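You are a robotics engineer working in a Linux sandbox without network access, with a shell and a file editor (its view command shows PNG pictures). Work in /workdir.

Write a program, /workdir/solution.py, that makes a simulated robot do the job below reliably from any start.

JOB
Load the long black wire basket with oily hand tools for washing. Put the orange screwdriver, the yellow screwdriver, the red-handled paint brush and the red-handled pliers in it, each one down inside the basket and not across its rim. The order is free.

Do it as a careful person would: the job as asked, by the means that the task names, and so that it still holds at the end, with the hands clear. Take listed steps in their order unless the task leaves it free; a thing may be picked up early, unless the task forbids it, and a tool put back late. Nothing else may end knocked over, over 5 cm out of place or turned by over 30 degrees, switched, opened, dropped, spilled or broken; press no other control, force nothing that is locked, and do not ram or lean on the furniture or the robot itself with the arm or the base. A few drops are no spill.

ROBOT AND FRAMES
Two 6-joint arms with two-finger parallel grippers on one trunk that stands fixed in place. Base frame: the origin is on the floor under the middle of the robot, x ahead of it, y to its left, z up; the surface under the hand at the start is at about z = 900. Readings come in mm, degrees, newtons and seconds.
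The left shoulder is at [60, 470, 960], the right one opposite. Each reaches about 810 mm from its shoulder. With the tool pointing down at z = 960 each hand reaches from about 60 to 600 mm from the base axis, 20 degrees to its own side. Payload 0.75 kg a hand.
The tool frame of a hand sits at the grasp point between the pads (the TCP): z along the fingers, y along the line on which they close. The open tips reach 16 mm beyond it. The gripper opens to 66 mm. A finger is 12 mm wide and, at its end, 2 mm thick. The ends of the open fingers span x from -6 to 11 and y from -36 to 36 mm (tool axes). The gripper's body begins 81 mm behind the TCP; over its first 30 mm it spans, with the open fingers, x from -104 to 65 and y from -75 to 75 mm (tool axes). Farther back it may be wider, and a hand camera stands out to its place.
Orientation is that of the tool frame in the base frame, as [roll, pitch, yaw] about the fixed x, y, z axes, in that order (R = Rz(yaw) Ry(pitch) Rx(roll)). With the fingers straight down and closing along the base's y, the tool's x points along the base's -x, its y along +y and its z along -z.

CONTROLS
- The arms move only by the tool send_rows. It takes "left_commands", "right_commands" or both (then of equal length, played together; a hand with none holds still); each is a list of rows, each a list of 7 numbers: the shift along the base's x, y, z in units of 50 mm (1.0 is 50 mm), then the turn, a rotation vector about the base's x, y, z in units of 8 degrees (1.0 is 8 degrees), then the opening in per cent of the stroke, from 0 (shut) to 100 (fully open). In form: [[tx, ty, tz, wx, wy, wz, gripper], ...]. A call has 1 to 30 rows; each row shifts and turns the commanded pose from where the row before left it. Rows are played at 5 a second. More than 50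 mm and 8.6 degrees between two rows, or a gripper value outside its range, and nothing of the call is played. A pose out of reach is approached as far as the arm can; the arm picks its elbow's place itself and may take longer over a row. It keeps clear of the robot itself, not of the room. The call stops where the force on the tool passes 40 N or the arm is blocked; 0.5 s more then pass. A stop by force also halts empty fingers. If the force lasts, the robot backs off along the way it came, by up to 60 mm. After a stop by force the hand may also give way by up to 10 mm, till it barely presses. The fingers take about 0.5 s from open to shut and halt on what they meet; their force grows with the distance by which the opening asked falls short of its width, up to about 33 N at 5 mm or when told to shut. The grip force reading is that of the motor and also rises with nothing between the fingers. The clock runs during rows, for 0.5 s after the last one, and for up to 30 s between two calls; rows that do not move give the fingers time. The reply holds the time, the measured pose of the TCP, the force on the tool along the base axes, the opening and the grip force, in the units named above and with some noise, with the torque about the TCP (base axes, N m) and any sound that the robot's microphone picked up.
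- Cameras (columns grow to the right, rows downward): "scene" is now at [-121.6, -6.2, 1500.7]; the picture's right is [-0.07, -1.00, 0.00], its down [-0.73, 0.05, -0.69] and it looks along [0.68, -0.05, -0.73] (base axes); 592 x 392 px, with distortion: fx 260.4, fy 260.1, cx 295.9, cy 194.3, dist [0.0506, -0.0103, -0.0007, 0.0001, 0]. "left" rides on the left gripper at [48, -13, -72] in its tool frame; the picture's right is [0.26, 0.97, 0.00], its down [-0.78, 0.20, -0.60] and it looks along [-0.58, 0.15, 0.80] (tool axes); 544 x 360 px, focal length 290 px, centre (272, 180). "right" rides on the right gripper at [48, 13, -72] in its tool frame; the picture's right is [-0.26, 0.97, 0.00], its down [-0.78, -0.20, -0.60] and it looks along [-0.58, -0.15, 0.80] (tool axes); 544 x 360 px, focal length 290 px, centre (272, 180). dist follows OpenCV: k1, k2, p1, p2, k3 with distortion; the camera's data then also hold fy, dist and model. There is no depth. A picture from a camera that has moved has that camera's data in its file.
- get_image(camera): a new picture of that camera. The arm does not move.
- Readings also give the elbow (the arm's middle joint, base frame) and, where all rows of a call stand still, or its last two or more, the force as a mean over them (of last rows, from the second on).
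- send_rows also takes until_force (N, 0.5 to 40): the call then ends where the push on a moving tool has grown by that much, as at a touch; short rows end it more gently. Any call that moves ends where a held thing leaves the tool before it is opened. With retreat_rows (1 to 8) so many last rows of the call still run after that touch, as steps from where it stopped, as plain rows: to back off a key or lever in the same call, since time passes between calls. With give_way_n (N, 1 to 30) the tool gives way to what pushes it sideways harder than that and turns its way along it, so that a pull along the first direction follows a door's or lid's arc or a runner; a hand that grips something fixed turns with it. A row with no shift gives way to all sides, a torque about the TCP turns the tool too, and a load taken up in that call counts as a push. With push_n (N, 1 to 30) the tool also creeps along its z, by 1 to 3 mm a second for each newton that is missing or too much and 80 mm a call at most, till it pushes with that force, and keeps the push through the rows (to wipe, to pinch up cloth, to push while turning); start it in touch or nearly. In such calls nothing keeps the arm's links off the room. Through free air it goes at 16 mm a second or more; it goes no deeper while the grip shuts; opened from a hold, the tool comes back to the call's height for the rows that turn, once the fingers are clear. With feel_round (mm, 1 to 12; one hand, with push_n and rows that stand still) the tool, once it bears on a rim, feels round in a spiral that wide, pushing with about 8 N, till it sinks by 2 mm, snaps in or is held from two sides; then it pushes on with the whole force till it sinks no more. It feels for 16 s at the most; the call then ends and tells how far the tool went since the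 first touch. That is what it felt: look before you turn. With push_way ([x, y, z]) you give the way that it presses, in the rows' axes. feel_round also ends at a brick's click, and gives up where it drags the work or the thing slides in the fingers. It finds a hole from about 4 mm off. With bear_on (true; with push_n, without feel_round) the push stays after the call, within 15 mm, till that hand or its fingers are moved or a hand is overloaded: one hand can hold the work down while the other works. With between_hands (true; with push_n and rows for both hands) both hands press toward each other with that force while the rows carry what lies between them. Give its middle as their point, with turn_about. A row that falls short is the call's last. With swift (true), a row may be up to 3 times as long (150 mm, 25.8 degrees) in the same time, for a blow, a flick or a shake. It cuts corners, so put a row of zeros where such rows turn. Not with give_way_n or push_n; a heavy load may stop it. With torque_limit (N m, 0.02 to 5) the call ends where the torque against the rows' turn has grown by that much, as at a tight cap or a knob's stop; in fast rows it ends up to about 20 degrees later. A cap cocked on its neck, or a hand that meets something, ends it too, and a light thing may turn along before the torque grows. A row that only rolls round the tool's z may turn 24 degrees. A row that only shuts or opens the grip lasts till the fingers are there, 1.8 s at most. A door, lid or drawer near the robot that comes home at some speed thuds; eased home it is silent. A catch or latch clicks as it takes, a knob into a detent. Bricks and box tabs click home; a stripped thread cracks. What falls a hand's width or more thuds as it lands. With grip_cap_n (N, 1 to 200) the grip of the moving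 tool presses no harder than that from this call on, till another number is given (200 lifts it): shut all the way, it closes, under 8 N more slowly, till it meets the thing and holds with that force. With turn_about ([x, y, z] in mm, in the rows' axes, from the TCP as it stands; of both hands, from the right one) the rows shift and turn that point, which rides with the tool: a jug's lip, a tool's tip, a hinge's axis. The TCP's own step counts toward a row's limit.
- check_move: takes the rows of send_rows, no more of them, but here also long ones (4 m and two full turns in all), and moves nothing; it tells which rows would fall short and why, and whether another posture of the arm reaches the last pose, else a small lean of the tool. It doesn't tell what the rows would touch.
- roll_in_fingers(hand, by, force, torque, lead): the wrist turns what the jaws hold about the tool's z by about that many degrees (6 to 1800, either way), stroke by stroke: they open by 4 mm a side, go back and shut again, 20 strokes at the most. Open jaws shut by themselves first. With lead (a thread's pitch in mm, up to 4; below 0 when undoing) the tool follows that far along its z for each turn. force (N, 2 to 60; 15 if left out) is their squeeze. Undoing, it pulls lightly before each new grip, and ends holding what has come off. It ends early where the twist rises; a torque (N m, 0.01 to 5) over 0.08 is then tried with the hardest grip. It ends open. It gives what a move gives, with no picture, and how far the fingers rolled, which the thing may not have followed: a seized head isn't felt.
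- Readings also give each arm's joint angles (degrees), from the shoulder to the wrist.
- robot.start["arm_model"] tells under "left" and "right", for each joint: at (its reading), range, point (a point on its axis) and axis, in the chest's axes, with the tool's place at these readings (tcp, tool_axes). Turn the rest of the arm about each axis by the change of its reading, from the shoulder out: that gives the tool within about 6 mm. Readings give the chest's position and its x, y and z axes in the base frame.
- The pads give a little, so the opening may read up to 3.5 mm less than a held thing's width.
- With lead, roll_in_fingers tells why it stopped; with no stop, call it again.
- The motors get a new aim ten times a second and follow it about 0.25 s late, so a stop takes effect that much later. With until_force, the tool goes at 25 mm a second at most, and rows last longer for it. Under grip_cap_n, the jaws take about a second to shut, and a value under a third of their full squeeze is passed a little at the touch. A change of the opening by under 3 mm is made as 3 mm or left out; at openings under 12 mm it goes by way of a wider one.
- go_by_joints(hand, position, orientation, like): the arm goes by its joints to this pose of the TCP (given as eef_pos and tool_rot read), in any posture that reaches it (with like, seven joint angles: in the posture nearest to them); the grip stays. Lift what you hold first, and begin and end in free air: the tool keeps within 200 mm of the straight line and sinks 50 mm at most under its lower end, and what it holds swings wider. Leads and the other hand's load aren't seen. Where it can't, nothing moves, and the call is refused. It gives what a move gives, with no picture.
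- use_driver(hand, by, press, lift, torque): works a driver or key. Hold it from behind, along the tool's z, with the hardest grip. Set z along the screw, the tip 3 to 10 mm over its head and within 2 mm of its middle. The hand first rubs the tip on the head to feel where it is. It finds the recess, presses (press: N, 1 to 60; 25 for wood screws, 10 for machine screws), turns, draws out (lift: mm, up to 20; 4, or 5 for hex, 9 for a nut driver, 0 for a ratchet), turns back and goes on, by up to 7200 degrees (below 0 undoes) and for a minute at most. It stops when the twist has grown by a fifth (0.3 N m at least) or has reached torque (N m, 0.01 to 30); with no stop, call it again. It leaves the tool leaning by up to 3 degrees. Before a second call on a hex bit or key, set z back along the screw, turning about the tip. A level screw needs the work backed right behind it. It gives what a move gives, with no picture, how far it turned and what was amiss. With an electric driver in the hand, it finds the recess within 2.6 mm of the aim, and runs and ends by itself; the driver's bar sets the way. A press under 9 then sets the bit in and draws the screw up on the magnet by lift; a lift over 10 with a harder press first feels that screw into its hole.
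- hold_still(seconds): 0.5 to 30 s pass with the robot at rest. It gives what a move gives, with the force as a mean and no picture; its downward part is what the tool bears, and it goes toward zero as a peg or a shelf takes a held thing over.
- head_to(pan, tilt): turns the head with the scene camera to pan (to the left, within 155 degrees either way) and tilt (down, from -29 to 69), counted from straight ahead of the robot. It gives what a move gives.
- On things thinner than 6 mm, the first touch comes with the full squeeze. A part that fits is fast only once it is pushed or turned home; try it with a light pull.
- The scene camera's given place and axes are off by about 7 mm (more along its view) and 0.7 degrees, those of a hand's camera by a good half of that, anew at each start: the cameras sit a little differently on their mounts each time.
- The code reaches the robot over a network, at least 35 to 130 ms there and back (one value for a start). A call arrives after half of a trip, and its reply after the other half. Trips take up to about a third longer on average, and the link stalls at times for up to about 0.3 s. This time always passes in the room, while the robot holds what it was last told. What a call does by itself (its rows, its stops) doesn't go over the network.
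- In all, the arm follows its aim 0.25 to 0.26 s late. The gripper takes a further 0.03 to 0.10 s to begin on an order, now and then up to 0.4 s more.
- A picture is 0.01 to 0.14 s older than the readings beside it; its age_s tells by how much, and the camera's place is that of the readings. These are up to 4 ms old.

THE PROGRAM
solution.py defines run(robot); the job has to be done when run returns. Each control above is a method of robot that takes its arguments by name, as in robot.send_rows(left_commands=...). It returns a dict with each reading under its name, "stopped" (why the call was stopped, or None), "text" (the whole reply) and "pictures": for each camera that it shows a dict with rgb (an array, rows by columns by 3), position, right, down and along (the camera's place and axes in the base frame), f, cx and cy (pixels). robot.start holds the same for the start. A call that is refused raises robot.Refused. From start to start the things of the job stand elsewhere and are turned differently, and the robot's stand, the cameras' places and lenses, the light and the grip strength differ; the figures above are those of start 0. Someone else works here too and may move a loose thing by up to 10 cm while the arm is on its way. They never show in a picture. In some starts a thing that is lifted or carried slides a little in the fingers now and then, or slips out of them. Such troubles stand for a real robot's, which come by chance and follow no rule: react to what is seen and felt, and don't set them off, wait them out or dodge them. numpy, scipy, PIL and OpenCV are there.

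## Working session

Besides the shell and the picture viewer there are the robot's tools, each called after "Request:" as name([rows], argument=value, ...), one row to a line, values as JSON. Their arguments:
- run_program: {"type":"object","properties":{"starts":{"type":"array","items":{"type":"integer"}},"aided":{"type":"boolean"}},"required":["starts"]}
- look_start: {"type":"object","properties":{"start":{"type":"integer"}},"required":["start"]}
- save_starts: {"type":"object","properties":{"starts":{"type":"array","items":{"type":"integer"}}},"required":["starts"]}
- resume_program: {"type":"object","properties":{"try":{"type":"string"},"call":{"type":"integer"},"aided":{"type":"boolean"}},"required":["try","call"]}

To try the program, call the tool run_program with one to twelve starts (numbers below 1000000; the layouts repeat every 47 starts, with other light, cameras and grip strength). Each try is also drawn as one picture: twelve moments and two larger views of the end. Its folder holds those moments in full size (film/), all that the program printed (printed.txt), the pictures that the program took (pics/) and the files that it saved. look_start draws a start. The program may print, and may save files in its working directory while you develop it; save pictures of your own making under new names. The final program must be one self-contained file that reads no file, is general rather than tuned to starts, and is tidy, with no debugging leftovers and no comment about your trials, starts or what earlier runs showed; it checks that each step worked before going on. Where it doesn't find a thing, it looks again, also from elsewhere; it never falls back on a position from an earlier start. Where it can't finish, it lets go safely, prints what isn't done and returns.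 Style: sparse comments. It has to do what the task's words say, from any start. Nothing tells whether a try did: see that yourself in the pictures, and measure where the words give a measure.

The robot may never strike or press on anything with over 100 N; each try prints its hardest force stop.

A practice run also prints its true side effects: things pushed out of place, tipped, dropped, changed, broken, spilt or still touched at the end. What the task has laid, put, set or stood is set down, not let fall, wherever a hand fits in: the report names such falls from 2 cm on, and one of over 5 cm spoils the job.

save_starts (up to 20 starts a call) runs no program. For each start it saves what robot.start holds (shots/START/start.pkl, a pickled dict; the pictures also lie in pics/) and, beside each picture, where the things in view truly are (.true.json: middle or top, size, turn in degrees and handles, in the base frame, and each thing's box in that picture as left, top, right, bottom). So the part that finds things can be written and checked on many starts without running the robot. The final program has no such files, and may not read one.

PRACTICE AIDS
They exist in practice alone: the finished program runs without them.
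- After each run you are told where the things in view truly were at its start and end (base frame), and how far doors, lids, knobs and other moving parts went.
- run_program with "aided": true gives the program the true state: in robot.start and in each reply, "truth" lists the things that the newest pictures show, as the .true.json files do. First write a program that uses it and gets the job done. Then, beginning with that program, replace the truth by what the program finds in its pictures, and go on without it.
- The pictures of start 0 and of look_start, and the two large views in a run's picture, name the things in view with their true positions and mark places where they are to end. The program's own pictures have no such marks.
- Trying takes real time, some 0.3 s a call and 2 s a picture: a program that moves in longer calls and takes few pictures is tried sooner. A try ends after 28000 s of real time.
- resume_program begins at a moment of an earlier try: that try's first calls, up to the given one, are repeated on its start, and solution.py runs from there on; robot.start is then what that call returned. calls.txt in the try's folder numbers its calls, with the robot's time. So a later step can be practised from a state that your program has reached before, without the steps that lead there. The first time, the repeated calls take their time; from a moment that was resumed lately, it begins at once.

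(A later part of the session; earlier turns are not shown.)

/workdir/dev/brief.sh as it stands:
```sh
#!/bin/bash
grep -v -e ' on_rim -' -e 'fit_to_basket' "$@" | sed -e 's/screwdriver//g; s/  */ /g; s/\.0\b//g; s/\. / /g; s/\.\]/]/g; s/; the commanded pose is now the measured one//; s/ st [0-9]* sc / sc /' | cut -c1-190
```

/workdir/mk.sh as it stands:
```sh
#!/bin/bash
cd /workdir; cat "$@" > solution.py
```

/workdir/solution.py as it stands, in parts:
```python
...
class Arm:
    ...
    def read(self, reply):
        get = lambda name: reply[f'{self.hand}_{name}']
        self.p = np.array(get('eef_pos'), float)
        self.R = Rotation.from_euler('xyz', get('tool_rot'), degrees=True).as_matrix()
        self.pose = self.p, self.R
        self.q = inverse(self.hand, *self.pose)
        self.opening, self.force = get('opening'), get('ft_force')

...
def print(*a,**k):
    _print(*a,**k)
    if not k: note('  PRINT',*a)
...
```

```bash
cd /workdir && ls runs/045_start242 && bash dev/brief.sh runs/045_start242/notes.txt | cut -c1-220 | head -90
```

```text
calls.txt
film
film.png
log.pkl
notes.txt
pics
printed.txt
solution.py
 3 BASKET B([ 443 -111] 4 0.72) [428, -118, 905]
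 6 16s inspect B([ 443 -111] 4 0.72) offset [ 0 0 -14.5] contents [0, 0, 0, 0]
 11 31s inspect B([ 429 -116] 4 0.72) offset [ 14.4 5.2 -14.5] contents [0, 2, 0, 0]
 14 42s locate S([ 283 -296 912] -66 seen 1.00 m 0.82 f 0.71 sc 1.32) yellow T([296, -331, 913] yaw -68 tilt 2 z [898, 929])
 14 42s plan_pick H(right yel t-33 l0 + g0) S([ 283 -296 912] -66 seen 1.00 m 0.82 f 0.71 sc 1.32)
 19 55s sight S([ 265 -301 911] -68 seen 1.00 m 0.98 f 0.86 sc 2.28) 
 24 60s sight S([ 269 -302 909] -69 seen 1.00 m 0.98 f 0.85 sc 2.21) 
 27 63s sight S([ 272 -303 908] -70 seen 1.00 m 0.99 f 0.86 sc 2.18) 
 29 64s sight S([ 274 -303 908] -70 seen 1.00 m 0.96 f 0.85 sc 2.14) 
 41 75s touch_down - p[ 272 -297 913] op 41.3 g1 F[0, 8.5, 9.8] exp 912
 42 75s sight S([ 276 -303 908] -70 seen 0.87 m 0.85 f 0.73 sc 1.90) 
 45 80s grasp S([ 274 -303 908] -70 seen 1.00 m 0.96 f 0.85 sc 2.14) p[ 273 -295 1070] op 16.4 g32 F[1.3, 0.5, -8.7]
 46 80s check_hold H(right yel t-33 l0 + g0) m 0.70 op 16.4 p[ 273 -295 1070] T([293, -332, 1074] yaw -70 tilt 3 z [1057, 1090])
 50 90s check_hold H(right yel t-33 l0 + g0) m 0.99 op 16.4 p[ 449 -345 1186] T([450, -308, 1158] yaw 90 tilt 34 z [1089, 1226])
 56 94s check_hold H(right yel t-33 l0 + g0) m 0.95 op 16.4 p[ 445 -342 1153] T([443, -305, 1125] yaw 94 tilt 33 z [1058, 1192])
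 60 98s check_hold H(right yel t-33 l0 + g0) m 0.98 op 16.4 p[ 439 -263 1088] T([438, -226, 1060] yaw 94 tilt 33 z [993, 1127])
 72 115s put_in - D(c117 [ 450 -344 1149]->[ 438 -171 1004] z[ -0 1 -10]) T([429, -111, 917] yaw 95 tilt 2 z [902, 933])
 77 128s inspect B([ 433 -118] 4.1 0.72) offset [ 8.9 7.7 -14.5] contents [1913, 1, 0, 0]
 77 128s locate - yellow T([429, -111, 917] yaw 95 tilt 2 z [902, 933])
 79 135s locate S([ 252 -162 917] -102 seen 1.00 m 0.35 f 0.40 sc 0.53) orange T([268, -74, 920] yaw 87 tilt 3 z [896, 944])
 79 135s plan_pick H(right ora t-22 l0 + g0) S([ 252 -162 917] -102 seen 1.00 m 0.35 f 0.40 sc 0.53)
 83 146s sight S([ 253 -107 921] 88 seen 1.00 m 0.89 f 0.69 sc 1.49) 
 83 146s plan_pick H(right ora t-33 l0 + g0) S([ 259 -100 916] 88 seen 1.00 m 0.89 f 0.69 sc 1.49)
 88 159s sight S([ 261 -101 926] 87 seen 1.00 m 0.86 f 0.72 sc 1.44) 
 94 165s sight S([ 266 -106 926] 86 seen 0.97 m 0.91 f 0.79 sc 1.46) 
 96 167s sight S([ 268 -107 925] 86 seen 1.00 m 0.94 f 0.80 sc 1.50) 
 98 168s sight S([ 270 -107 923] 86 seen 0.89 m 0.82 f 0.78 sc 1.33) 
110 178s touch_down - p[ 272 -108 919] op 49.3 g1 F[-3.8, -9.7, 3.8] exp 922
111 178s sight S([ 271 -108 920] 86 seen 0.62 m 0.79 f 0.49 sc 1.00) 
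115 185s grasp S([ 270 -107 923] 86 seen 0.89 m 0.82 f 0.78 sc 1.33) p[ 270 -106 1080] op 25.2 g32 F[0.5, 1.7, -10]
116 185s check_hold H(right ora t-33 l0 + g0) m 0.69 op 25.2 p[ 270 -106 1080] T([273, -73, 1078] yaw 85 tilt 3 z [1053, 1103])
119 189s check_hold H(right ora t-33 l0 + g0) m 0.80 op 25.2 p[ 433 -344 1202] T([431, -316, 1188] yaw 93 tilt 25 z [1119, 1257])
123 191s check_hold H(right ora t-33 l0 + g0) m 0.75 op 25.2 p[ 444 -338 1158] T([443, -311, 1143] yaw 93 tilt 26 z [1071, 1214])
129 197s check_hold H(right ora t-33 l0 + g0) m 0.72 op 24.8 p[ 438 -256 1092] T([438, -229, 1077] yaw 94 tilt 22 z [1013, 1142])
141 214s put_in - D(c122 [ 449 -340 1154]->[ 436 -162 1004] z[ -0 1 -10]) T([440, -170, 957] yaw 95 tilt 18 z [900, 1014])
146 226s inspect B([ 436 -120] 4.5 0.72) offset [ 8.9 7.7 -14.5] contents [821, 4786, 1539, 1688]
146 226s locate - orange T([440, -170, 957] yaw 95 tilt 18 z [900, 1014])
148 233s locate S([334 361 909] -55 seen 1.00 m 0.66 f 0.48 sc 0.91) paint brush T([352, 324, 908] yaw -55 tilt 0 z [900, 917])
148 233s plan_pick H(left pai t-33 l0 + g0) S([334 361 909] -55 seen 1.00 m 0.66 f 0.48 sc 0.91)
152 246s sight S([320 364 905] -59 seen 1.00 m 0.95 f 0.89 sc 1.64) 
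156 250s sight S([320 355 909] -60 seen 0.79 m 0.97 f 0.80 sc 1.44) 
160 253s sight S([323 352 910] -60 seen 0.78 m 0.99 f 0.79 sc 1.44) 
162 255s sight S([325 350 909] -60 seen 0.80 m 0.98 f 0.81 sc 1.46) 
176 267s touch_down - p[326 349 911] op 44.1 g0 F[1.4, 3.7, 4.2] exp 916
177 267s sight S([328 347 908] -61 seen 0.70 m 0.96 f 0.83 sc 1.42) 
180 273s grasp S([325 350 909] -60 seen 0.80 m 0.98 f 0.81 sc 1.46) p[ 327 344 1065] op 23.1 g32 F[1.8, -0.1, -9]
181 273s check_hold H(left pai t-56 l1 + g0) m 0.91 op 23.1 p[ 327 344 1065] T([349, 311, 1053] yaw -58 tilt 31 z [989, 1118])
184 278s check_hold H(left pai t-56 l1 + g0) m 0.90 op 21.3 p[ 426 79 1198] T([429, 38, 1178] yaw -74 tilt 61 z [1094, 1262])
190 282s check_hold H(left pai t-56 l1 + g0) m 0.90 op 21.3 p[ 428 79 1161] T([431, 38, 1142] yaw -75 tilt 61 z [1059, 1224])
196 287s check_hold H(left pai t-56 l1 + g0) m 0.85 op 21.3 p[ 433 11 1105] T([436, -29, 1085] yaw -76 tilt 60 z [1004, 1166])
201 BASKET B([ 445 -147] 4.7 0.57) None
205 299s check_hold H(left pai t-56 l1 + g0) m 0.88 op 21.3 p[ 423 -7 1185] T([425, -52, 1171] yaw -78 tilt 47 z [1103, 1239])
209 302s check_hold H(left pai t-56 l1 + g0) m 0.91 op 21.3 p[ 434 -5 1138] T([437, -49, 1125] yaw -78 tilt 46 z [1059, 1192])
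215 306s check_hold H(left pai t-56 l1 + g0) m 0.91 op 21.3 p[ 436 -32 1093] T([441, -74, 1080] yaw -78 tilt 47 z [1012, 1147])
225 319s put_in - D(c182 [ 429 -3 1143]->[ 433 -62 1044] z[ 4 -6 -7]) T([457, -78, 920] yaw -89 tilt 26 z [896, 944])
231 337s inspect B([ 443 -146] 4.4 0.57) offset [ 8.9 7.7 -14.5] contents [15, 4984, 5554, 5683]
231 337s locate - paint brush T([457, -78, 920] yaw -89 tilt 26 z [896, 944])
233 344s locate S([ 587 -525 907] -162 seen 1.00 m 0.81 f 0.36 sc 1.07) pliers T([629, -523, 906] yaw 91 tilt 0 z [899, 914])
233 344s plan_pick H(right pli t-0 l-4 + g0) S([ 587 -525 907] -162 seen 1.00 m 0.81 f 0.36 sc 1.07)
237 351s sight S([ 581 -517 906] -159 seen 1.00 m 0.94 f 0.71 sc 1.58) 
243 358s sight S([ 582 -521 907] -161 seen 0.88 m 0.99 f 0.69 sc 1.46) 
248 363s sight S([ 582 -523 907] -162 seen 0.87 m 1.00 f 0.67 sc 1.37) 
251 365s sight S([ 583 -524 908] -162 seen 0.80 m 1.00 f 0.62 sc 1.33) 
263 376s touch_down - p[ 618 -485 917] op 32.2 g0 F[-2.2, -0.3, 6.8] exp 919
264 376s sight S([ 584 -526 907] -162 seen 0.77 m 1.00 f 0.60 sc 1.29) 
268 380s touch_down - p[ 618 -485 916] op 22.8 g1 F[17.7, 1.5, 14.2] exp 916
271 385s grasp S([ 583 -524 908] -162 seen 0.80 m 1.00 f 0.62 sc 1.33) p[ 578 -474 1068] op 11.5 g32 F[9.5, -0.4, -4.3]
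272 385s check_hold H(right pli t-0 l-4 + g0) m 0.99 op 11.5 p[ 578 -474 1068] T([582, -510, 1058] yaw 86 tilt 1 z [1050, 1067])
276 395s check_hold H(right pli t-0 l-4 + g0) m 0.98 op 11.5 p[ 443 -202 1191] T([437, -181, 1160] yaw -53 tilt 72 z [1084, 1237])
282 401s check_hold H(right pli t-0 l-4 + g0) m 0.90 op 11.5 p[ 446 -194 1168] T([439, -173, 1138] yaw -49 tilt 71 z [1063, 1214])
286 406s check_hold H(right pli t-0 l-4 + g0) m 0.86 op 11.5 p[ 446 -193 1124] T([438, -170, 1093] yaw -48 tilt 71 z [1017, 1168])
299 423s put_in - D(c201 [ 451 -197 1162]->[ 451 -197 1065] z[ 8 1 -5]) T([465, -128, 931] yaw -170 tilt 151 z [899, 963])
305 439s inspect B([ 444 -146] 4.2 0.57) offset [ 8.9 7.7 -14.5] contents [35, 4730, 8136, 8310]
305 439s locate - pliers T([465, -128, 931] yaw -170 tilt 151 z [899, 963])
308 442s inspect B([ 444 -146] 4.1 0.57) offset [ 8.9 7.7 -14.5] contents [33, 4550, 7914, 8091]
 PRINT All four tools are in the basket.
```

```bash
cd /workdir && grep -n -i -E "stop|force|block" runs/045_start239/notes.txt | cut -c1-260 | head -20; cat runs/045_start239/printed.txt | head -20
```

```text
12:   STOP call 39 stopped in row 1 (right hand):  at 46 N  [([264.6, -408.6, 912.9], [-2.9, -2.6, 5.2], 199)]
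All four tools are in the basket.
```

```bash
cd /workdir && ./mk.sh src/*.py && python3 -c "import ast;ast.parse(open('solution.py').read());print('ok')" && awk 'length>132' solution.py | wc -l && grep -n -E "open\(|pickle|truth|imwrite|note\(" solution.py; wc -l solution.py; python3 -m pyflakes solution.py 2>/dev/null; cp solution.py dev/final_v2.py
```

```text
ok
0
1529 solution.py
```

Request:
run_program(starts=[244,245,246,247,248,249,250,251,252,253,254,255], aided=false)

```text
start 244: the program ran to its end; ended at 429 s after 290 calls; force stops 0; side effects: none; picture: runs/046_start244/film.png
truly, at the start (base frame, mm): orange screwdriver middle [303.0, -64.0, 920.0], turned 61.0 degrees; yellow screwdriver middle [294.0, -367.0, 913.0], turned 136.0 degrees; paint brush middle [332.0, 254.0, 908.0], turned -151.0 degrees; ring pliers middle [585.0, -564.0, 906.0], turned 34.0 degrees; mesh basket middle [445.0, -130.0, 972.0], turned -90.0 degrees; hex key middle [404.0, -484.0, 902.0], turned -175.0 degrees; pump hub bush middle [600.0, 690.0, 945.0], slid to 0.0 (shut 0.0, open 15.0); pump hub middle [600.0, 690.0, 920.0], turned -90.0 degrees; funnel middle [580.0, 190.0, 962.0], turned -90.0 degrees
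truly, at the end (base frame, mm): orange screwdriver middle [468.0, -178.0, 923.0], turned 83.0 degrees; paint brush middle [432.0, -112.0, 922.0], turned 78.0 degrees; ring pliers middle [459.0, -144.0, 932.0], turned -9.0 degrees; shift solenoid middle [472.0, -710.0, 1011.0], turned -158.0 degrees; hex key middle [404.0, -484.0, 902.0], turned -175.0 degrees; shift solenoid middle [486.0, -742.0, 1011.0], turned -158.0 degrees; shift solenoid middle [496.0, -770.0, 1011.0], turned -158.0 degrees; clutch drum middle [421.0, -809.0, 940.0], turned -90.0 degrees; valve body middle [454.0, -825.0, 1010.0], turned -158.0 degrees; shift solenoid middle [506.0, -801.0, 1011.0], turned -158.0 degrees; shift solenoid middle [518.0, -832.0, 1011.0], turned -158.0 degrees
truly, parts that move: pump hub bush slides from 0 (shut) to 15 (open) mm: 0 at the start, 0 to 0 on the way, 0 at the end; pliers handle turns from 0 (shut) to 24 (open) degrees: -0 at the start, -0 to 20.6 on the way, 20.6 at the end; bath start key slides from 0 (shut) to 2 (open) mm: -0 at the start, -0 to -0 on the way, -0 at the end; bath heat key slides from 0 (shut) to 2 (open) mm: -0 at the start, -0 to -0 on the way, -0 at the end; test key slides from 0 (shut) to 2 (open) mm: -0 at the start, -0 to -0 on the way, -0 at the end; tester on key slides from 0 (shut) to 2 (open) mm: -0 at the start, -0 to -0 on the way, -0 at the end; sun gear bush slides from 0 (shut) to 15 (open) mm: 0 at the start, 0 to 0 on the way, 0 at the end
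yellow screwdriver: it is no longer under the hand
All four tools are in the basket.

start 245: the program ran to its end; ended at 527 s after 351 calls; force stops 0; side effects: none; picture: runs/046_start245/film.png
truly, at the start (base frame, mm): orange screwdriver middle [410.0, 64.0, 920.0], turned 88.0 degrees; mesh basket top [495.0, -30.0, 905.0], turned -90.0 degrees; yellow screwdriver middle [347.0, -289.0, 913.0], turned -50.0 degrees; paint brush middle [454.0, 371.0, 908.0], turned -78.0 degrees; ring pliers middle [666.0, -416.0, 906.0], turned -154.0 degrees; shift solenoid middle [522.0, -610.0, 1011.0], turned -158.0 degrees; hex key middle [454.0, -384.0, 902.0], turned -175.0 degrees; shift solenoid middle [536.0, -642.0, 1011.0], turned -158.0 degrees; shift solenoid middle [546.0, -670.0, 1011.0], turned -158.0 degrees; clutch drum middle [471.0, -709.0, 940.0], turned -90.0 degrees; valve body middle [504.0, -725.0, 1010.0], turned -158.0 degrees; shift solenoid middle [556.0, -701.0, 1011.0], turned -158.0 degrees; shift solenoid middle [568.0, -732.0, 1011.0], turned -158.0 degrees; pliers handle middle [617.0, -425.0, 906.0], turned to -0.0 degrees (shut 0.0, open 24.0); funnel middle [630.0, 290.0, 962.0], turned -90.0 degrees
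truly, at the end (base frame, mm): orange screwdriver middle [539.0, -74.0, 940.0], turned 85.0 degrees; mesh basket top [508.0, -26.0, 905.0], turned -91.0 degrees; yellow screwdriver middle [522.0, -40.0, 917.0], turned 88.0 degrees; paint brush middle [495.0, -10.0, 912.0], turned 89.0 degrees; ring pliers middle [504.0, -31.0, 930.0], turned -21.0 degrees; shift solenoid middle [522.0, -610.0, 1011.0], turned -158.0 degrees; valve body middle [504.0, -725.0, 1010.0], turned -158.0 degrees; clutch drum middle [471.0, -709.0, 940.0], turned -90.0 degrees; shift solenoid middle [536.0, -642.0, 1011.0], turned -158.0 degrees; shift solenoid middle [546.0, -670.0, 1011.0], turned -158.0 degrees; shift solenoid middle [556.0, -701.0, 1011.0], turned -158.0 degrees; shift solenoid middle [568.0, -732.0, 1011.0], turned -158.0 degrees; hex key middle [454.0, -384.0, 902.0], turned -175.0 degrees
truly, parts that move: pliers handle turns from 0 (shut) to 24 (open) degrees: -0 at the start, -0 to 0.6 on the way, 0.6 at the end; tester on key slides from 0 (shut) to 2 (open) mm: -0 at the start, -0 to -0 on the way, -0 at the end; test key slides from 0 (shut) to 2 (open) mm: -0 at the start, -0 to -0 on the way, -0 at the end; pump hub bush slides from 0 (shut) to 15 (open) mm: 0 at the start, 0 to 0 on the way, 0 at the end
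orange screwdriver: it is no longer under the hand
orange screwdriver: it is no longer under the hand
All four tools are in the basket.

start 246: the program ran to its end; ended at 1630 s after 756 calls; force stops 0; side effects: orange driver on the floor; picture: runs/046_start246/film.png
truly, at the start (base frame, mm): orange screwdriver middle [274.0, -35.0, 920.0], turned -101.0 degrees; yellow screwdriver middle [305.0, -294.0, 913.0], turned -124.0 degrees; paint brush middle [358.0, 292.0, 908.0], turned 92.0 degrees; ring pliers middle [611.0, -451.0, 906.0], turned -103.0 degrees; hex key middle [404.0, -434.0, 902.0], turned -175.0 degrees; shift solenoid middle [472.0, -660.0, 1011.0], turned -158.0 degrees; shift solenoid middle [486.0, -692.0, 1011.0], turned -158.0 degrees; shift solenoid middle [496.0, -720.0, 1011.0], turned -158.0 degrees; shift solenoid middle [506.0, -751.0, 1011.0], turned -158.0 degrees; pliers handle middle [588.0, -494.0, 906.0], turned to -0.0 degrees (shut 0.0, open 24.0); valve body middle [454.0, -775.0, 1010.0], turned -158.0 degrees; clutch drum middle [421.0, -759.0, 940.0], turned -90.0 degrees; funnel middle [580.0, 240.0, 962.0], turned -90.0 degrees
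truly, at the end (base frame, mm): yellow screwdriver middle [464.0, -80.0, 917.0], turned 88.0 degrees; paint brush middle [433.0, -77.0, 912.0], turned 92.0 degrees; ring pliers middle [462.0, -78.0, 920.0], turned -169.0 degrees; shift solenoid middle [472.0, -660.0, 1011.0], turned -158.0 degrees; shift solenoid middle [486.0, -692.0, 1011.0], turned -158.0 degrees; valve body middle [454.0, -775.0, 1010.0], turned -158.0 degrees; shift solenoid middle [496.0, -720.0, 1011.0], turned -158.0 degrees; clutch drum middle [421.0, -759.0, 940.0], turned -90.0 degrees; hex key middle [404.0, -434.0, 902.0], turned -175.0 degrees; shift solenoid middle [506.0, -751.0, 1011.0], turned -158.0 degrees; shift solenoid middle [518.0, -782.0, 1011.0], turned -158.0 degrees; shift solenoid middle [536.0, -838.0, 1011.0], turned -158.0 degrees
truly, parts that move: pliers handle turns from 0 (shut) to 24 (open) degrees: -0 at the start, -0 to 3.8 on the way, 3.8 at the end; test key slides from 0 (shut) to 2 (open) mm: -0 at the start, -0 to -0 on the way, -0 at the end; tester on key slides from 0 (shut) to 2 (open) mm: -0 at the start, -0 to -0 on the way, -0 at the end; pump hub bush slides from 0 (shut) to 15 (open) mm: 0 at the start, 0 to 0 on the way, 0 at the end; bath heat key slides from 0 (shut) to 2 (open) mm: -0 at the start, -0 to -0 on the way, -0 at the end
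yellow screwdriver: stopped in row 10 (right hand): the held thing left the tool; the commanded pose is now the measured one
yellow screwdriver: it is no longer under the hand
orange screwdriver: stopped in row 9 (right hand): the held thing left the tool; the commanded pose is now the measured one
orange screwdriver: stopped in row 10 (right hand): the held thing left the tool; the commanded pose is now the measured one
orange screwdriver: it was not found
orange screwdriver: it was not found
orange screwdriver: it was not found
orange screwdriver: it was not found
orange screwdriver: it was not found
orange screwdriver: it was not found
orange screwdriver: it was not found
orange screwdriver: it was not found
orange screwdriver: it was not found
orange screwdriver: it was not found
orange screwdriver: it was not found
All four tools are in the basket.

start 247: the program ran to its end; ended at 632 s after 447 calls; force stops 1, the hardest at 40 N; side effects: none; picture: runs/046_start247/film.png
truly, at the start (base frame, mm): orange screwdriver middle [292.0, 17.0, 920.0], turned -60.0 degrees; mesh basket top [445.0, -30.0, 905.0], turned -90.0 degrees; yellow screwdriver middle [351.0, -386.0, 913.0], turned 85.0 degrees; paint brush middle [325.0, 400.0, 908.0], turned 120.0 degrees; ring pliers middle [762.0, -379.0, 906.0], turned 73.0 degrees; shift solenoid middle [472.0, -610.0, 1011.0], turned -158.0 degrees; hex key middle [404.0, -384.0, 902.0], turned -175.0 degrees; shift solenoid middle [486.0, -642.0, 1011.0], turned -158.0 degrees; shift solenoid middle [496.0, -670.0, 1011.0], turned -158.0 degrees; valve body middle [454.0, -725.0, 1010.0], turned -158.0 degrees; shift solenoid middle [506.0, -701.0, 1011.0], turned -158.0 degrees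; clutch drum middle [421.0, -709.0, 940.0], turned -90.0 degrees; shift solenoid middle [518.0, -732.0, 1011.0], turned -158.0 degrees; funnel middle [580.0, 290.0, 962.0], turned -90.0 degrees
truly, at the end (base frame, mm): orange screwdriver middle [418.0, 10.0, 925.0], turned 98.0 degrees; mesh basket top [445.0, -30.0, 905.0], turned -90.0 degrees; yellow screwdriver middle [482.0, -8.0, 917.0], turned -89.0 degrees; paint brush middle [445.0, 34.0, 912.0], turned 100.0 degrees; ring pliers middle [478.0, -9.0, 945.0], turned 143.0 degrees; shift solenoid middle [472.0, -610.0, 1011.0], turned -158.0 degrees; shift solenoid middle [486.0, -642.0, 1011.0], turned -158.0 degrees; valve body middle [454.0, -725.0, 1010.0], turned -158.0 degrees; clutch drum middle [421.0, -709.0, 940.0], turned -90.0 degrees; shift solenoid middle [496.0, -670.0, 1011.0], turned -158.0 degrees; shift solenoid middle [506.0, -701.0, 1011.0], turned -158.0 degrees; shift solenoid middle [518.0, -732.0, 1011.0], turned -158.0 degrees; shift solenoid middle [536.0, -788.0, 1011.0], turned -158.0 degrees
truly, parts that move: tester on key slides from 0 (shut) to 2 (open) mm: -0 at the start, -0 to -0 on the way, -0 at the end; test key slides from 0 (shut) to 2 (open) mm: -0 at the start, -0 to -0 on the way, -0 at the end; pliers handle turns from 0 (shut) to 24 (open) degrees: -0 at the start, -0 to 16.3 on the way, 16.3 at the end; probe arm turns from -9 (shut) to 106 (open) degrees: 106 at the start, 106 to 106 on the way, 106 at the end; bath heat key slides from 0 (shut) to 2 (open) mm: -0 at the start, -0 to -0 on the way, -0 at the end; pump hub bush slides from 0 (shut) to 15 (open) mm: 0 at the start, 0 to 0 on the way, 0 at the end
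pliers: stopped in row 5 (right hand): the held thing left the tool; the commanded pose is now the measured one
pliers: stopped in row 1 (right hand): the force on the tool passed its limit at 40 N (the readings are from after the stop); the commanded pose is now the measured one
pliers: stopped in row 8 (right hand): the held thing left the tool; the commanded pose is now the measured one
pliers: the fingers shut to 0 mm
All four tools are in the basket.

start 248: the program ran to its end; ended at 437 s after 304 calls; force stops 0; side effects: none; picture: runs/046_start248/film.png
truly, at the start (base frame, mm): orange screwdriver middle [389.0, -15.0, 920.0], turned -84.0 degrees; yellow screwdriver middle [334.0, -347.0, 913.0], turned 97.0 degrees; paint brush middle [462.0, 262.0, 908.0], turned 57.0 degrees; ring pliers middle [539.0, -526.0, 906.0], turned -77.0 degrees; hex key middle [454.0, -434.0, 902.0], turned -175.0 degrees; mesh basket middle [495.0, -80.0, 972.0], turned -90.0 degrees
truly, at the end (base frame, mm): orange screwdriver middle [513.0, -50.0, 918.0], turned 97.0 degrees; yellow screwdriver middle [461.0, -124.0, 914.0], turned 91.0 degrees; paint brush middle [493.0, -12.0, 929.0], turned -97.0 degrees; ring pliers middle [528.0, -63.0, 1001.0], turned -141.0 degrees; shift solenoid middle [522.0, -660.0, 1011.0], turned -158.0 degrees; shift solenoid middle [536.0, -692.0, 1011.0], turned -158.0 degrees; clutch drum middle [471.0, -759.0, 940.0], turned -90.0 degrees; hex key middle [454.0, -434.0, 902.0], turned -175.0 degrees; valve body middle [504.0, -775.0, 1010.0], turned -158.0 degrees; shift solenoid middle [546.0, -720.0, 1011.0], turned -158.0 degrees; shift solenoid middle [556.0, -751.0, 1011.0], turned -158.0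 degrees
truly, parts that move: pliers handle turns from 0 (shut) to 24 (open) degrees: -0 at the start, -0 to 8.6 on the way, 7.6 at the end; bath heat key slides from 0 (shut) to 2 (open) mm: -0 at the start, -0 to -0 on the way, -0 at the end; bath start key slides from 0 (shut) to 2 (open) mm: -0 at the start, -0 to -0 on the way, -0 at the end; tester on key slides from 0 (shut) to 2 (open) mm: -0 at the start, -0 to -0 on the way, -0 at the end; test key slides from 0 (shut) to 2 (open) mm: -0 at the start, -0 to -0 on the way, -0 at the end; pump hub bush slides from 0 (shut) to 15 (open) mm: 0 at the start, 0 to 0 on the way, 0 at the end
All four tools are in the basket.

start 249: the program ran to its end; ended at 473 s after 315 calls; force stops 0; side effects: none; picture: runs/046_start249/film.png
truly, at the start (base frame, mm): orange screwdriver middle [376.0, -95.0, 920.0], turned 104.0 degrees; yellow screwdriver middle [382.0, -419.0, 913.0], turned 114.0 degrees; paint brush middle [376.0, 214.0, 908.0], turned -167.0 degrees; ring pliers middle [652.0, -527.0, 906.0], turned 64.0 degrees; hex key middle [454.0, -434.0, 902.0], turned -175.0 degrees; mesh basket middle [495.0, -80.0, 972.0], turned -90.0 degrees
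truly, at the end (base frame, mm): orange screwdriver middle [507.0, -131.0, 921.0], turned -99.0 degrees; yellow screwdriver middle [459.0, -150.0, 912.0], turned 91.0 degrees; paint brush middle [464.0, -95.0, 934.0], turned 86.0 degrees; ring pliers middle [492.0, -105.0, 935.0], turned -11.0 degrees; shift solenoid middle [522.0, -660.0, 1011.0], turned -158.0 degrees; shift solenoid middle [536.0, -692.0, 1011.0], turned -158.0 degrees; clutch drum middle [471.0, -759.0, 940.0], turned -90.0 degrees; valve body middle [504.0, -775.0, 1010.0], turned -158.0 degrees; hex key middle [454.0, -434.0, 902.0], turned -175.0 degrees; shift solenoid middle [546.0, -720.0, 1011.0], turned -158.0 degrees; shift solenoid middle [556.0, -751.0, 1011.0], turned -158.0 degrees
truly, parts that move: pliers handle turns from 0 (shut) to 24 (open) degrees: -0 at the start, -0 to 11.4 on the way, 11.4 at the end; bath heat key slides from 0 (shut) to 2 (open) mm: -0 at the start, -0 to -0 on the way, -0 at the end; tester on key slides from 0 (shut) to 2 (open) mm: -0 at the start, -0 to -0 on the way, -0 at the end; bath start key slides from 0 (shut) to 2 (open) mm: -0 at the start, -0 to -0 on the way, -0 at the end; test key slides from 0 (shut) to 2 (open) mm: -0 at the start, -0 to -0 on the way, -0 at the end; pump hub bush slides from 0 (shut) to 15 (open) mm: 0 at the start, 0 to 0 on the way, 0 at the end
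yellow screwdriver: it is no longer under the hand
All four tools are in the basket.

start 250: the program ran to its end; ended at 442 s after 289 calls; force stops 0; side effects: none; picture: runs/046_start250/film.png
truly, at the start (base frame, mm): orange screwdriver middle [389.0, -68.0, 920.0], turned -99.0 degrees; yellow screwdriver middle [388.0, -313.0, 913.0], turned 107.0 degrees; paint brush middle [452.0, 369.0, 908.0], turned -83.0 degrees; ring pliers middle [616.0, -399.0, 906.0], turned -107.0 degrees; shift solenoid middle [522.0, -610.0, 1011.0], turned -158.0 degrees; hex key middle [454.0, -384.0, 902.0], turned -175.0 degrees; shift solenoid middle [536.0, -642.0, 1011.0], turned -158.0 degrees; shift solenoid middle [546.0, -670.0, 1011.0], turned -158.0 degrees; clutch drum middle [471.0, -709.0, 940.0], turned -90.0 degrees; valve body middle [504.0, -725.0, 1010.0], turned -158.0 degrees; shift solenoid middle [556.0, -701.0, 1011.0], turned -158.0 degrees; pliers handle middle [590.0, -441.0, 906.0], turned to -0.0 degrees (shut 0.0, open 24.0); funnel middle [630.0, 290.0, 962.0], turned -90.0 degrees
truly, at the end (base frame, mm): orange screwdriver middle [497.0, -18.0, 921.0], turned 104.0 degrees; mesh basket top [496.0, -30.0, 905.0], turned -90.0 degrees; yellow screwdriver middle [483.0, -82.0, 914.0], turned 87.0 degrees; paint brush middle [518.0, 10.0, 929.0], turned 93.0 degrees; ring pliers middle [469.0, -19.0, 919.0], turned -1.0 degrees; shift solenoid middle [522.0, -610.0, 1011.0], turned -158.0 degrees; valve body middle [504.0, -725.0, 1010.0], turned -158.0 degrees; clutch drum middle [471.0, -709.0, 940.0], turned -90.0 degrees; shift solenoid middle [536.0, -642.0, 1011.0], turned -158.0 degrees; shift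 solenoid middle [546.0, -670.0, 1011.0], turned -158.0 degrees; shift solenoid middle [556.0, -701.0, 1011.0], turned -158.0 degrees; shift solenoid middle [568.0, -732.0, 1011.0], turned -158.0 degrees
truly, parts that move: pliers handle turns from 0 (shut) to 24 (open) degrees: -0 at the start, -0 to 0.2 on the way, 0.2 at the end; tester on key slides from 0 (shut) to 2 (open) mm: -0 at the start, -0 to -0 on the way, -0 at the end; test key slides from 0 (shut) to 2 (open) mm: -0 at the start, -0 to -0 on the way, -0 at the end; pump hub bush slides from 0 (shut) to 15 (open) mm: 0 at the start, 0 to 0 on the way, 0 at the end; probe arm turns from -9 (shut) to 106 (open) degrees: 106 at the start, 106 to 106 on the way, 106 at the end
pliers: it is no longer under the hand
All four tools are in the basket.

start 251: the program ran to its end; ended at 414 s after 278 calls; force stops 0; side effects: none; picture: runs/046_start251/film.png
truly, at the start (base frame, mm): orange screwdriver middle [299.0, -21.0, 920.0], turned -114.0 degrees; mesh basket top [445.0, -80.0, 905.0], turned -90.0 degrees; yellow screwdriver middle [328.0, -391.0, 913.0], turned -97.0 degrees; paint brush middle [360.0, 288.0, 908.0], turned -13.0 degrees; ring pliers middle [477.0, -502.0, 906.0], turned -4.0 degrees; mesh basket middle [445.0, -80.0, 972.0], turned -90.0 degrees; hex key middle [404.0, -434.0, 902.0], turned -175.0 degrees; funnel middle [580.0, 240.0, 962.0], turned -90.0 degrees
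truly, at the end (base frame, mm): orange screwdriver middle [410.0, -36.0, 920.0], turned 93.0 degrees; mesh basket top [445.0, -80.0, 905.0], turned -90.0 degrees; yellow screwdriver middle [482.0, -97.0, 912.0], turned 82.0 degrees; paint brush middle [468.0, -62.0, 922.0], turned 96.0 degrees; ring pliers middle [448.0, -79.0, 929.0], turned -8.0 degrees; shift solenoid middle [472.0, -660.0, 1011.0], turned -158.0 degrees; shift solenoid middle [486.0, -692.0, 1011.0], turned -158.0 degrees; valve body middle [454.0, -775.0, 1010.0], turned -158.0 degrees; shift solenoid middle [496.0, -720.0, 1011.0], turned -158.0 degrees; clutch drum middle [421.0, -759.0, 940.0], turned -90.0 degrees; hex key middle [404.0, -434.0, 902.0], turned -175.0 degrees; shift solenoid middle [506.0, -751.0, 1011.0], turned -158.0 degrees; shift solenoid middle [518.0, -782.0, 1011.0], turned -158.0 degrees
truly, parts that move: pliers handle turns from 0 (shut) to 24 (open) degrees: -0 at the start, -0 to 14.6 on the way, 14.6 at the end; tester on key slides from 0 (shut) to 2 (open) mm: -0 at the start, -0 to -0 on the way, -0 at the end; test key slides from 0 (shut) to 2 (open) mm: -0 at the start, -0 to -0 on the way, -0 at the end; pump hub bush slides from 0 (shut) to 15 (open) mm: 0 at the start, 0 to 0 on the way, 0 at the end
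All four tools are in the basket.

start 252: the program ran to its end; ended at 408 s after 285 calls; force stops 0; side effects: none; picture: runs/046_start252/film.png
truly, at the start (base frame, mm): orange screwdriver middle [285.0, 12.0, 920.0], turned 102.0 degrees; mesh basket top [421.0, -62.0, 905.0], turned -91.0 degrees; yellow screwdriver middle [285.0, -368.0, 913.0], turned 76.0 degrees; paint brush middle [362.0, 343.0, 908.0], turned 179.0 degrees; ring pliers middle [543.0, -509.0, 906.0], turned 48.0 degrees; mesh basket middle [421.0, -62.0, 972.0], turned -91.0 degrees; hex key middle [404.0, -434.0, 902.0], turned -175.0 degrees; funnel middle [580.0, 240.0, 962.0], turned -90.0 degrees
truly, at the end (base frame, mm): orange screwdriver middle [400.0, -13.0, 917.0], turned -95.0 degrees; mesh basket top [421.0, -62.0, 905.0], turned -91.0 degrees; yellow screwdriver middle [420.0, -51.0, 917.0], turned 85.0 degrees; paint brush middle [443.0, -68.0, 920.0], turned 90.0 degrees; ring pliers middle [395.0, -84.0, 927.0], turned -4.0 degrees; shift solenoid middle [472.0, -660.0, 1011.0], turned -158.0 degrees; shift solenoid middle [486.0, -692.0, 1011.0], turned -158.0 degrees; valve body middle [454.0, -775.0, 1010.0], turned -158.0 degrees; shift solenoid middle [496.0, -720.0, 1011.0], turned -158.0 degrees; clutch drum middle [421.0, -759.0, 940.0], turned -90.0 degrees; hex key middle [404.0, -434.0, 902.0], turned -175.0 degrees; shift solenoid middle [506.0, -751.0, 1011.0], turned -158.0 degrees; shift solenoid middle [518.0, -782.0, 1011.0], turned -158.0 degrees
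truly, parts that move: pliers handle turns from 0 (shut) to 24 (open) degrees: -0 at the start, -0 to 6.7 on the way, 6.7 at the end; tester on key slides from 0 (shut) to 2 (open) mm: -0 at the start, -0 to -0 on the way, -0 at the end; test key slides from 0 (shut) to 2 (open) mm: -0 at the start, -0 to -0 on the way, -0 at the end; pump hub bush slides from 0 (shut) to 15 (open) mm: 0 at the start, 0 to 0 on the way, 0 at the end
All four tools are in the basket.

start 253: the program ran to its end; ended at 635 s after 429 calls; force stops 0; side effects: none; picture: runs/046_start253/film.png
truly, at the start (base frame, mm): orange screwdriver middle [384.0, 29.0, 920.0], turned -65.0 degrees; mesh basket top [545.0, 20.0, 905.0], turned -90.0 degrees; yellow screwdriver middle [432.0, -245.0, 913.0], turned -68.0 degrees; paint brush middle [435.0, 451.0, 908.0], turned -95.0 degrees; ring pliers middle [653.0, -372.0, 906.0], turned 58.0 degrees; shift solenoid middle [572.0, -560.0, 1011.0], turned -158.0 degrees; shift solenoid middle [586.0, -592.0, 1011.0], turned -158.0 degrees; clutch drum middle [521.0, -659.0, 940.0], turned -90.0 degrees; shift solenoid middle [596.0, -620.0, 1011.0], turned -158.0 degrees; valve body middle [554.0, -675.0, 1010.0], turned -158.0 degrees; shift solenoid middle [606.0, -651.0, 1011.0], turned -158.0 degrees; shift solenoid middle [618.0, -682.0, 1011.0], turned -158.0 degrees
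truly, at the end (base frame, mm): orange screwdriver middle [581.0, -23.0, 941.0], turned 85.0 degrees; mesh basket top [547.0, 18.0, 905.0], turned -89.0 degrees; yellow screwdriver middle [570.0, 19.0, 917.0], turned 88.0 degrees; paint brush middle [524.0, 27.0, 912.0], turned 85.0 degrees; ring pliers middle [558.0, 16.0, 922.0], turned -13.0 degrees; clutch drum middle [521.0, -659.0, 940.0], turned -90.0 degrees; valve body middle [554.0, -675.0, 1010.0], turned -158.0 degrees; shift solenoid middle [572.0, -560.0, 1011.0], turned -158.0 degrees; shift solenoid middle [586.0, -592.0, 1011.0], turned -158.0 degrees; shift solenoid middle [596.0, -620.0, 1011.0], turned -158.0 degrees; shift solenoid middle [606.0, -651.0, 1011.0], turned -158.0 degrees
truly, parts that move: bath heat key slides from 0 (shut) to 2 (open) mm: -0 at the start, -0 to -0 on the way, -0 at the end; tester on key slides from 0 (shut) to 2 (open) mm: -0 at the start, -0 to -0 on the way, -0 at the end; test key slides from 0 (shut) to 2 (open) mm: -0 at the start, -0 to -0 on the way, -0 at the end; pliers handle turns from 0 (shut) to 24 (open) degrees: -0 at the start, -0 to 8.7 on the way, 8.7 at the end; pump hub bush slides from 0 (shut) to 15 (open) mm: 0 at the start, 0 to 0 on the way, 0 at the end
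orange screwdriver: stopped in row 11 (left hand): the held thing left the tool; the commanded pose is now the measured one
orange screwdriver: stopped in row 1 (left hand): the held thing left the tool; the commanded pose is now the measured one
All four tools are in the basket.

start 254: the program ran to its end; ended at 514 s after 377 calls; force stops 0; side effects: funnel was pushed out of place; picture: runs/046_start254/film.png
truly, at the start (base frame, mm): orange screwdriver middle [360.0, -99.0, 920.0], turned -90.0 degrees; mesh basket top [475.0, -124.0, 905.0], turned 86.0 degrees; yellow screwdriver middle [356.0, -427.0, 913.0], turned -99.0 degrees; paint brush middle [427.0, 281.0, 908.0], turned 64.0 degrees; ring pliers middle [536.0, -484.0, 906.0], turned 20.0 degrees; hex key middle [454.0, -484.0, 902.0], turned -175.0 degrees; shift solenoid middle [522.0, -710.0, 1011.0], turned -158.0 degrees; pliers handle middle [585.0, -480.0, 906.0], turned to -0.0 degrees (shut 0.0, open 24.0); shift solenoid middle [536.0, -742.0, 1011.0], turned -158.0 degrees; shift solenoid middle [546.0, -770.0, 1011.0], turned -158.0 degrees; clutch drum middle [471.0, -809.0, 940.0], turned -90.0 degrees; valve body middle [504.0, -825.0, 1010.0], turned -158.0 degrees; mesh basket middle [475.0, -124.0, 972.0], turned 86.0 degrees
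truly, at the end (base frame, mm): orange screwdriver middle [442.0, -111.0, 915.0], turned -99.0 degrees; mesh basket top [475.0, -124.0, 905.0], turned 86.0 degrees; yellow screwdriver middle [494.0, -93.0, 911.0], turned -94.0 degrees; paint brush middle [496.0, -81.0, 927.0], turned -92.0 degrees; ring pliers middle [466.0, -139.0, 927.0], turned -16.0 degrees; shift solenoid middle [522.0, -710.0, 1011.0], turned -158.0 degrees; shift solenoid middle [536.0, -742.0, 1011.0], turned -158.0 degrees; clutch drum middle [471.0, -809.0, 940.0], turned -90.0 degrees; valve body middle [504.0, -825.0, 1010.0], turned -158.0 degrees; shift solenoid middle [546.0, -770.0, 1011.0], turned -158.0 degrees
truly, parts that move: pliers handle turns from 0 (shut) to 24 (open) degrees: -0 at the start, -0 to 7.9 on the way, 7.9 at the end; tester on key slides from 0 (shut) to 2 (open) mm: -0 at the start, -0 to -0 on the way, -0 at the end; test key slides from 0 (shut) to 2 (open) mm: -0 at the start, -0 to -0 on the way, -0 at the end; bath start key slides from 0 (shut) to 2 (open) mm: -0 at the start, -0 to -0 on the way, -0 at the end; pump hub bush slides from 0 (shut) to 15 (open) mm: 0 at the start, 0 to 0 on the way, 0 at the end
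paint brush: stopped in row 11 (left hand): the held thing left the tool; the commanded pose is now the measured one
paint brush: stopped in row 11 (left hand): the held thing left the tool; the commanded pose is now the measured one
All four tools are in the basket.

start 255: the program ran to its end; ended at 398 s after 257 calls; force stops 1, the hardest at 47 N; side effects: none; picture: runs/046_start255/film.png
truly, at the start (base frame, mm): orange screwdriver middle [281.0, -73.0, 920.0], turned -91.0 degrees; mesh basket top [445.0, -130.0, 905.0], turned -90.0 degrees; yellow screwdriver middle [293.0, -424.0, 913.0], turned -53.0 degrees; paint brush middle [397.0, 263.0, 908.0], turned -65.0 degrees; ring pliers middle [540.0, -539.0, 906.0], turned -102.0 degrees; mesh basket middle [445.0, -130.0, 972.0], turned -90.0 degrees; hex key middle [404.0, -484.0, 902.0], turned -175.0 degrees; pump hub bush middle [600.0, 690.0, 945.0], slid to 0.0 (shut 0.0, open 15.0); pump hub middle [600.0, 690.0, 920.0], turned -90.0 degrees
truly, at the end (base frame, mm): orange screwdriver middle [467.0, -180.0, 928.0], turned 85.0 degrees; mesh basket top [445.0, -130.0, 905.0], turned -90.0 degrees; yellow screwdriver middle [448.0, -119.0, 917.0], turned 81.0 degrees; paint brush middle [425.0, -76.0, 920.0], turned -91.0 degrees; ring pliers middle [474.0, -135.0, 925.0], turned -174.0 degrees; shift solenoid middle [472.0, -710.0, 1011.0], turned -158.0 degrees; hex key middle [404.0, -484.0, 902.0], turned -175.0 degrees; shift solenoid middle [486.0, -742.0, 1011.0], turned -158.0 degrees; shift solenoid middle [496.0, -770.0, 1011.0], turned -158.0 degrees; valve body middle [454.0, -825.0, 1010.0], turned -158.0 degrees; clutch drum middle [421.0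, -809.0, 940.0], turned -90.0 degrees; shift solenoid middle [506.0, -801.0, 1011.0], turned -158.0 degrees; shift solenoid middle [518.0, -832.0, 1011.0], turned -158.0 degrees
truly, parts that move: pump hub bush slides from 0 (shut) to 15 (open) mm: 0 at the start, 0 to 0 on the way, 0 at the end; pliers handle turns from 0 (shut) to 24 (open) degrees: -0 at the start, -0 to 1.9 on the way, 1.9 at the end; tester on key slides from 0 (shut) to 2 (open) mm: -0 at the start, -0 to -0 on the way, -0 at the end; test key slides from 0 (shut) to 2 (open) mm: -0 at the start, -0 to -0 on the way, -0 at the end; sun gear bush slides from 0 (shut) to 15 (open) mm: 0 at the start, 0 to 0 on the way, 0 at the end
All four tools are in the basket.
```

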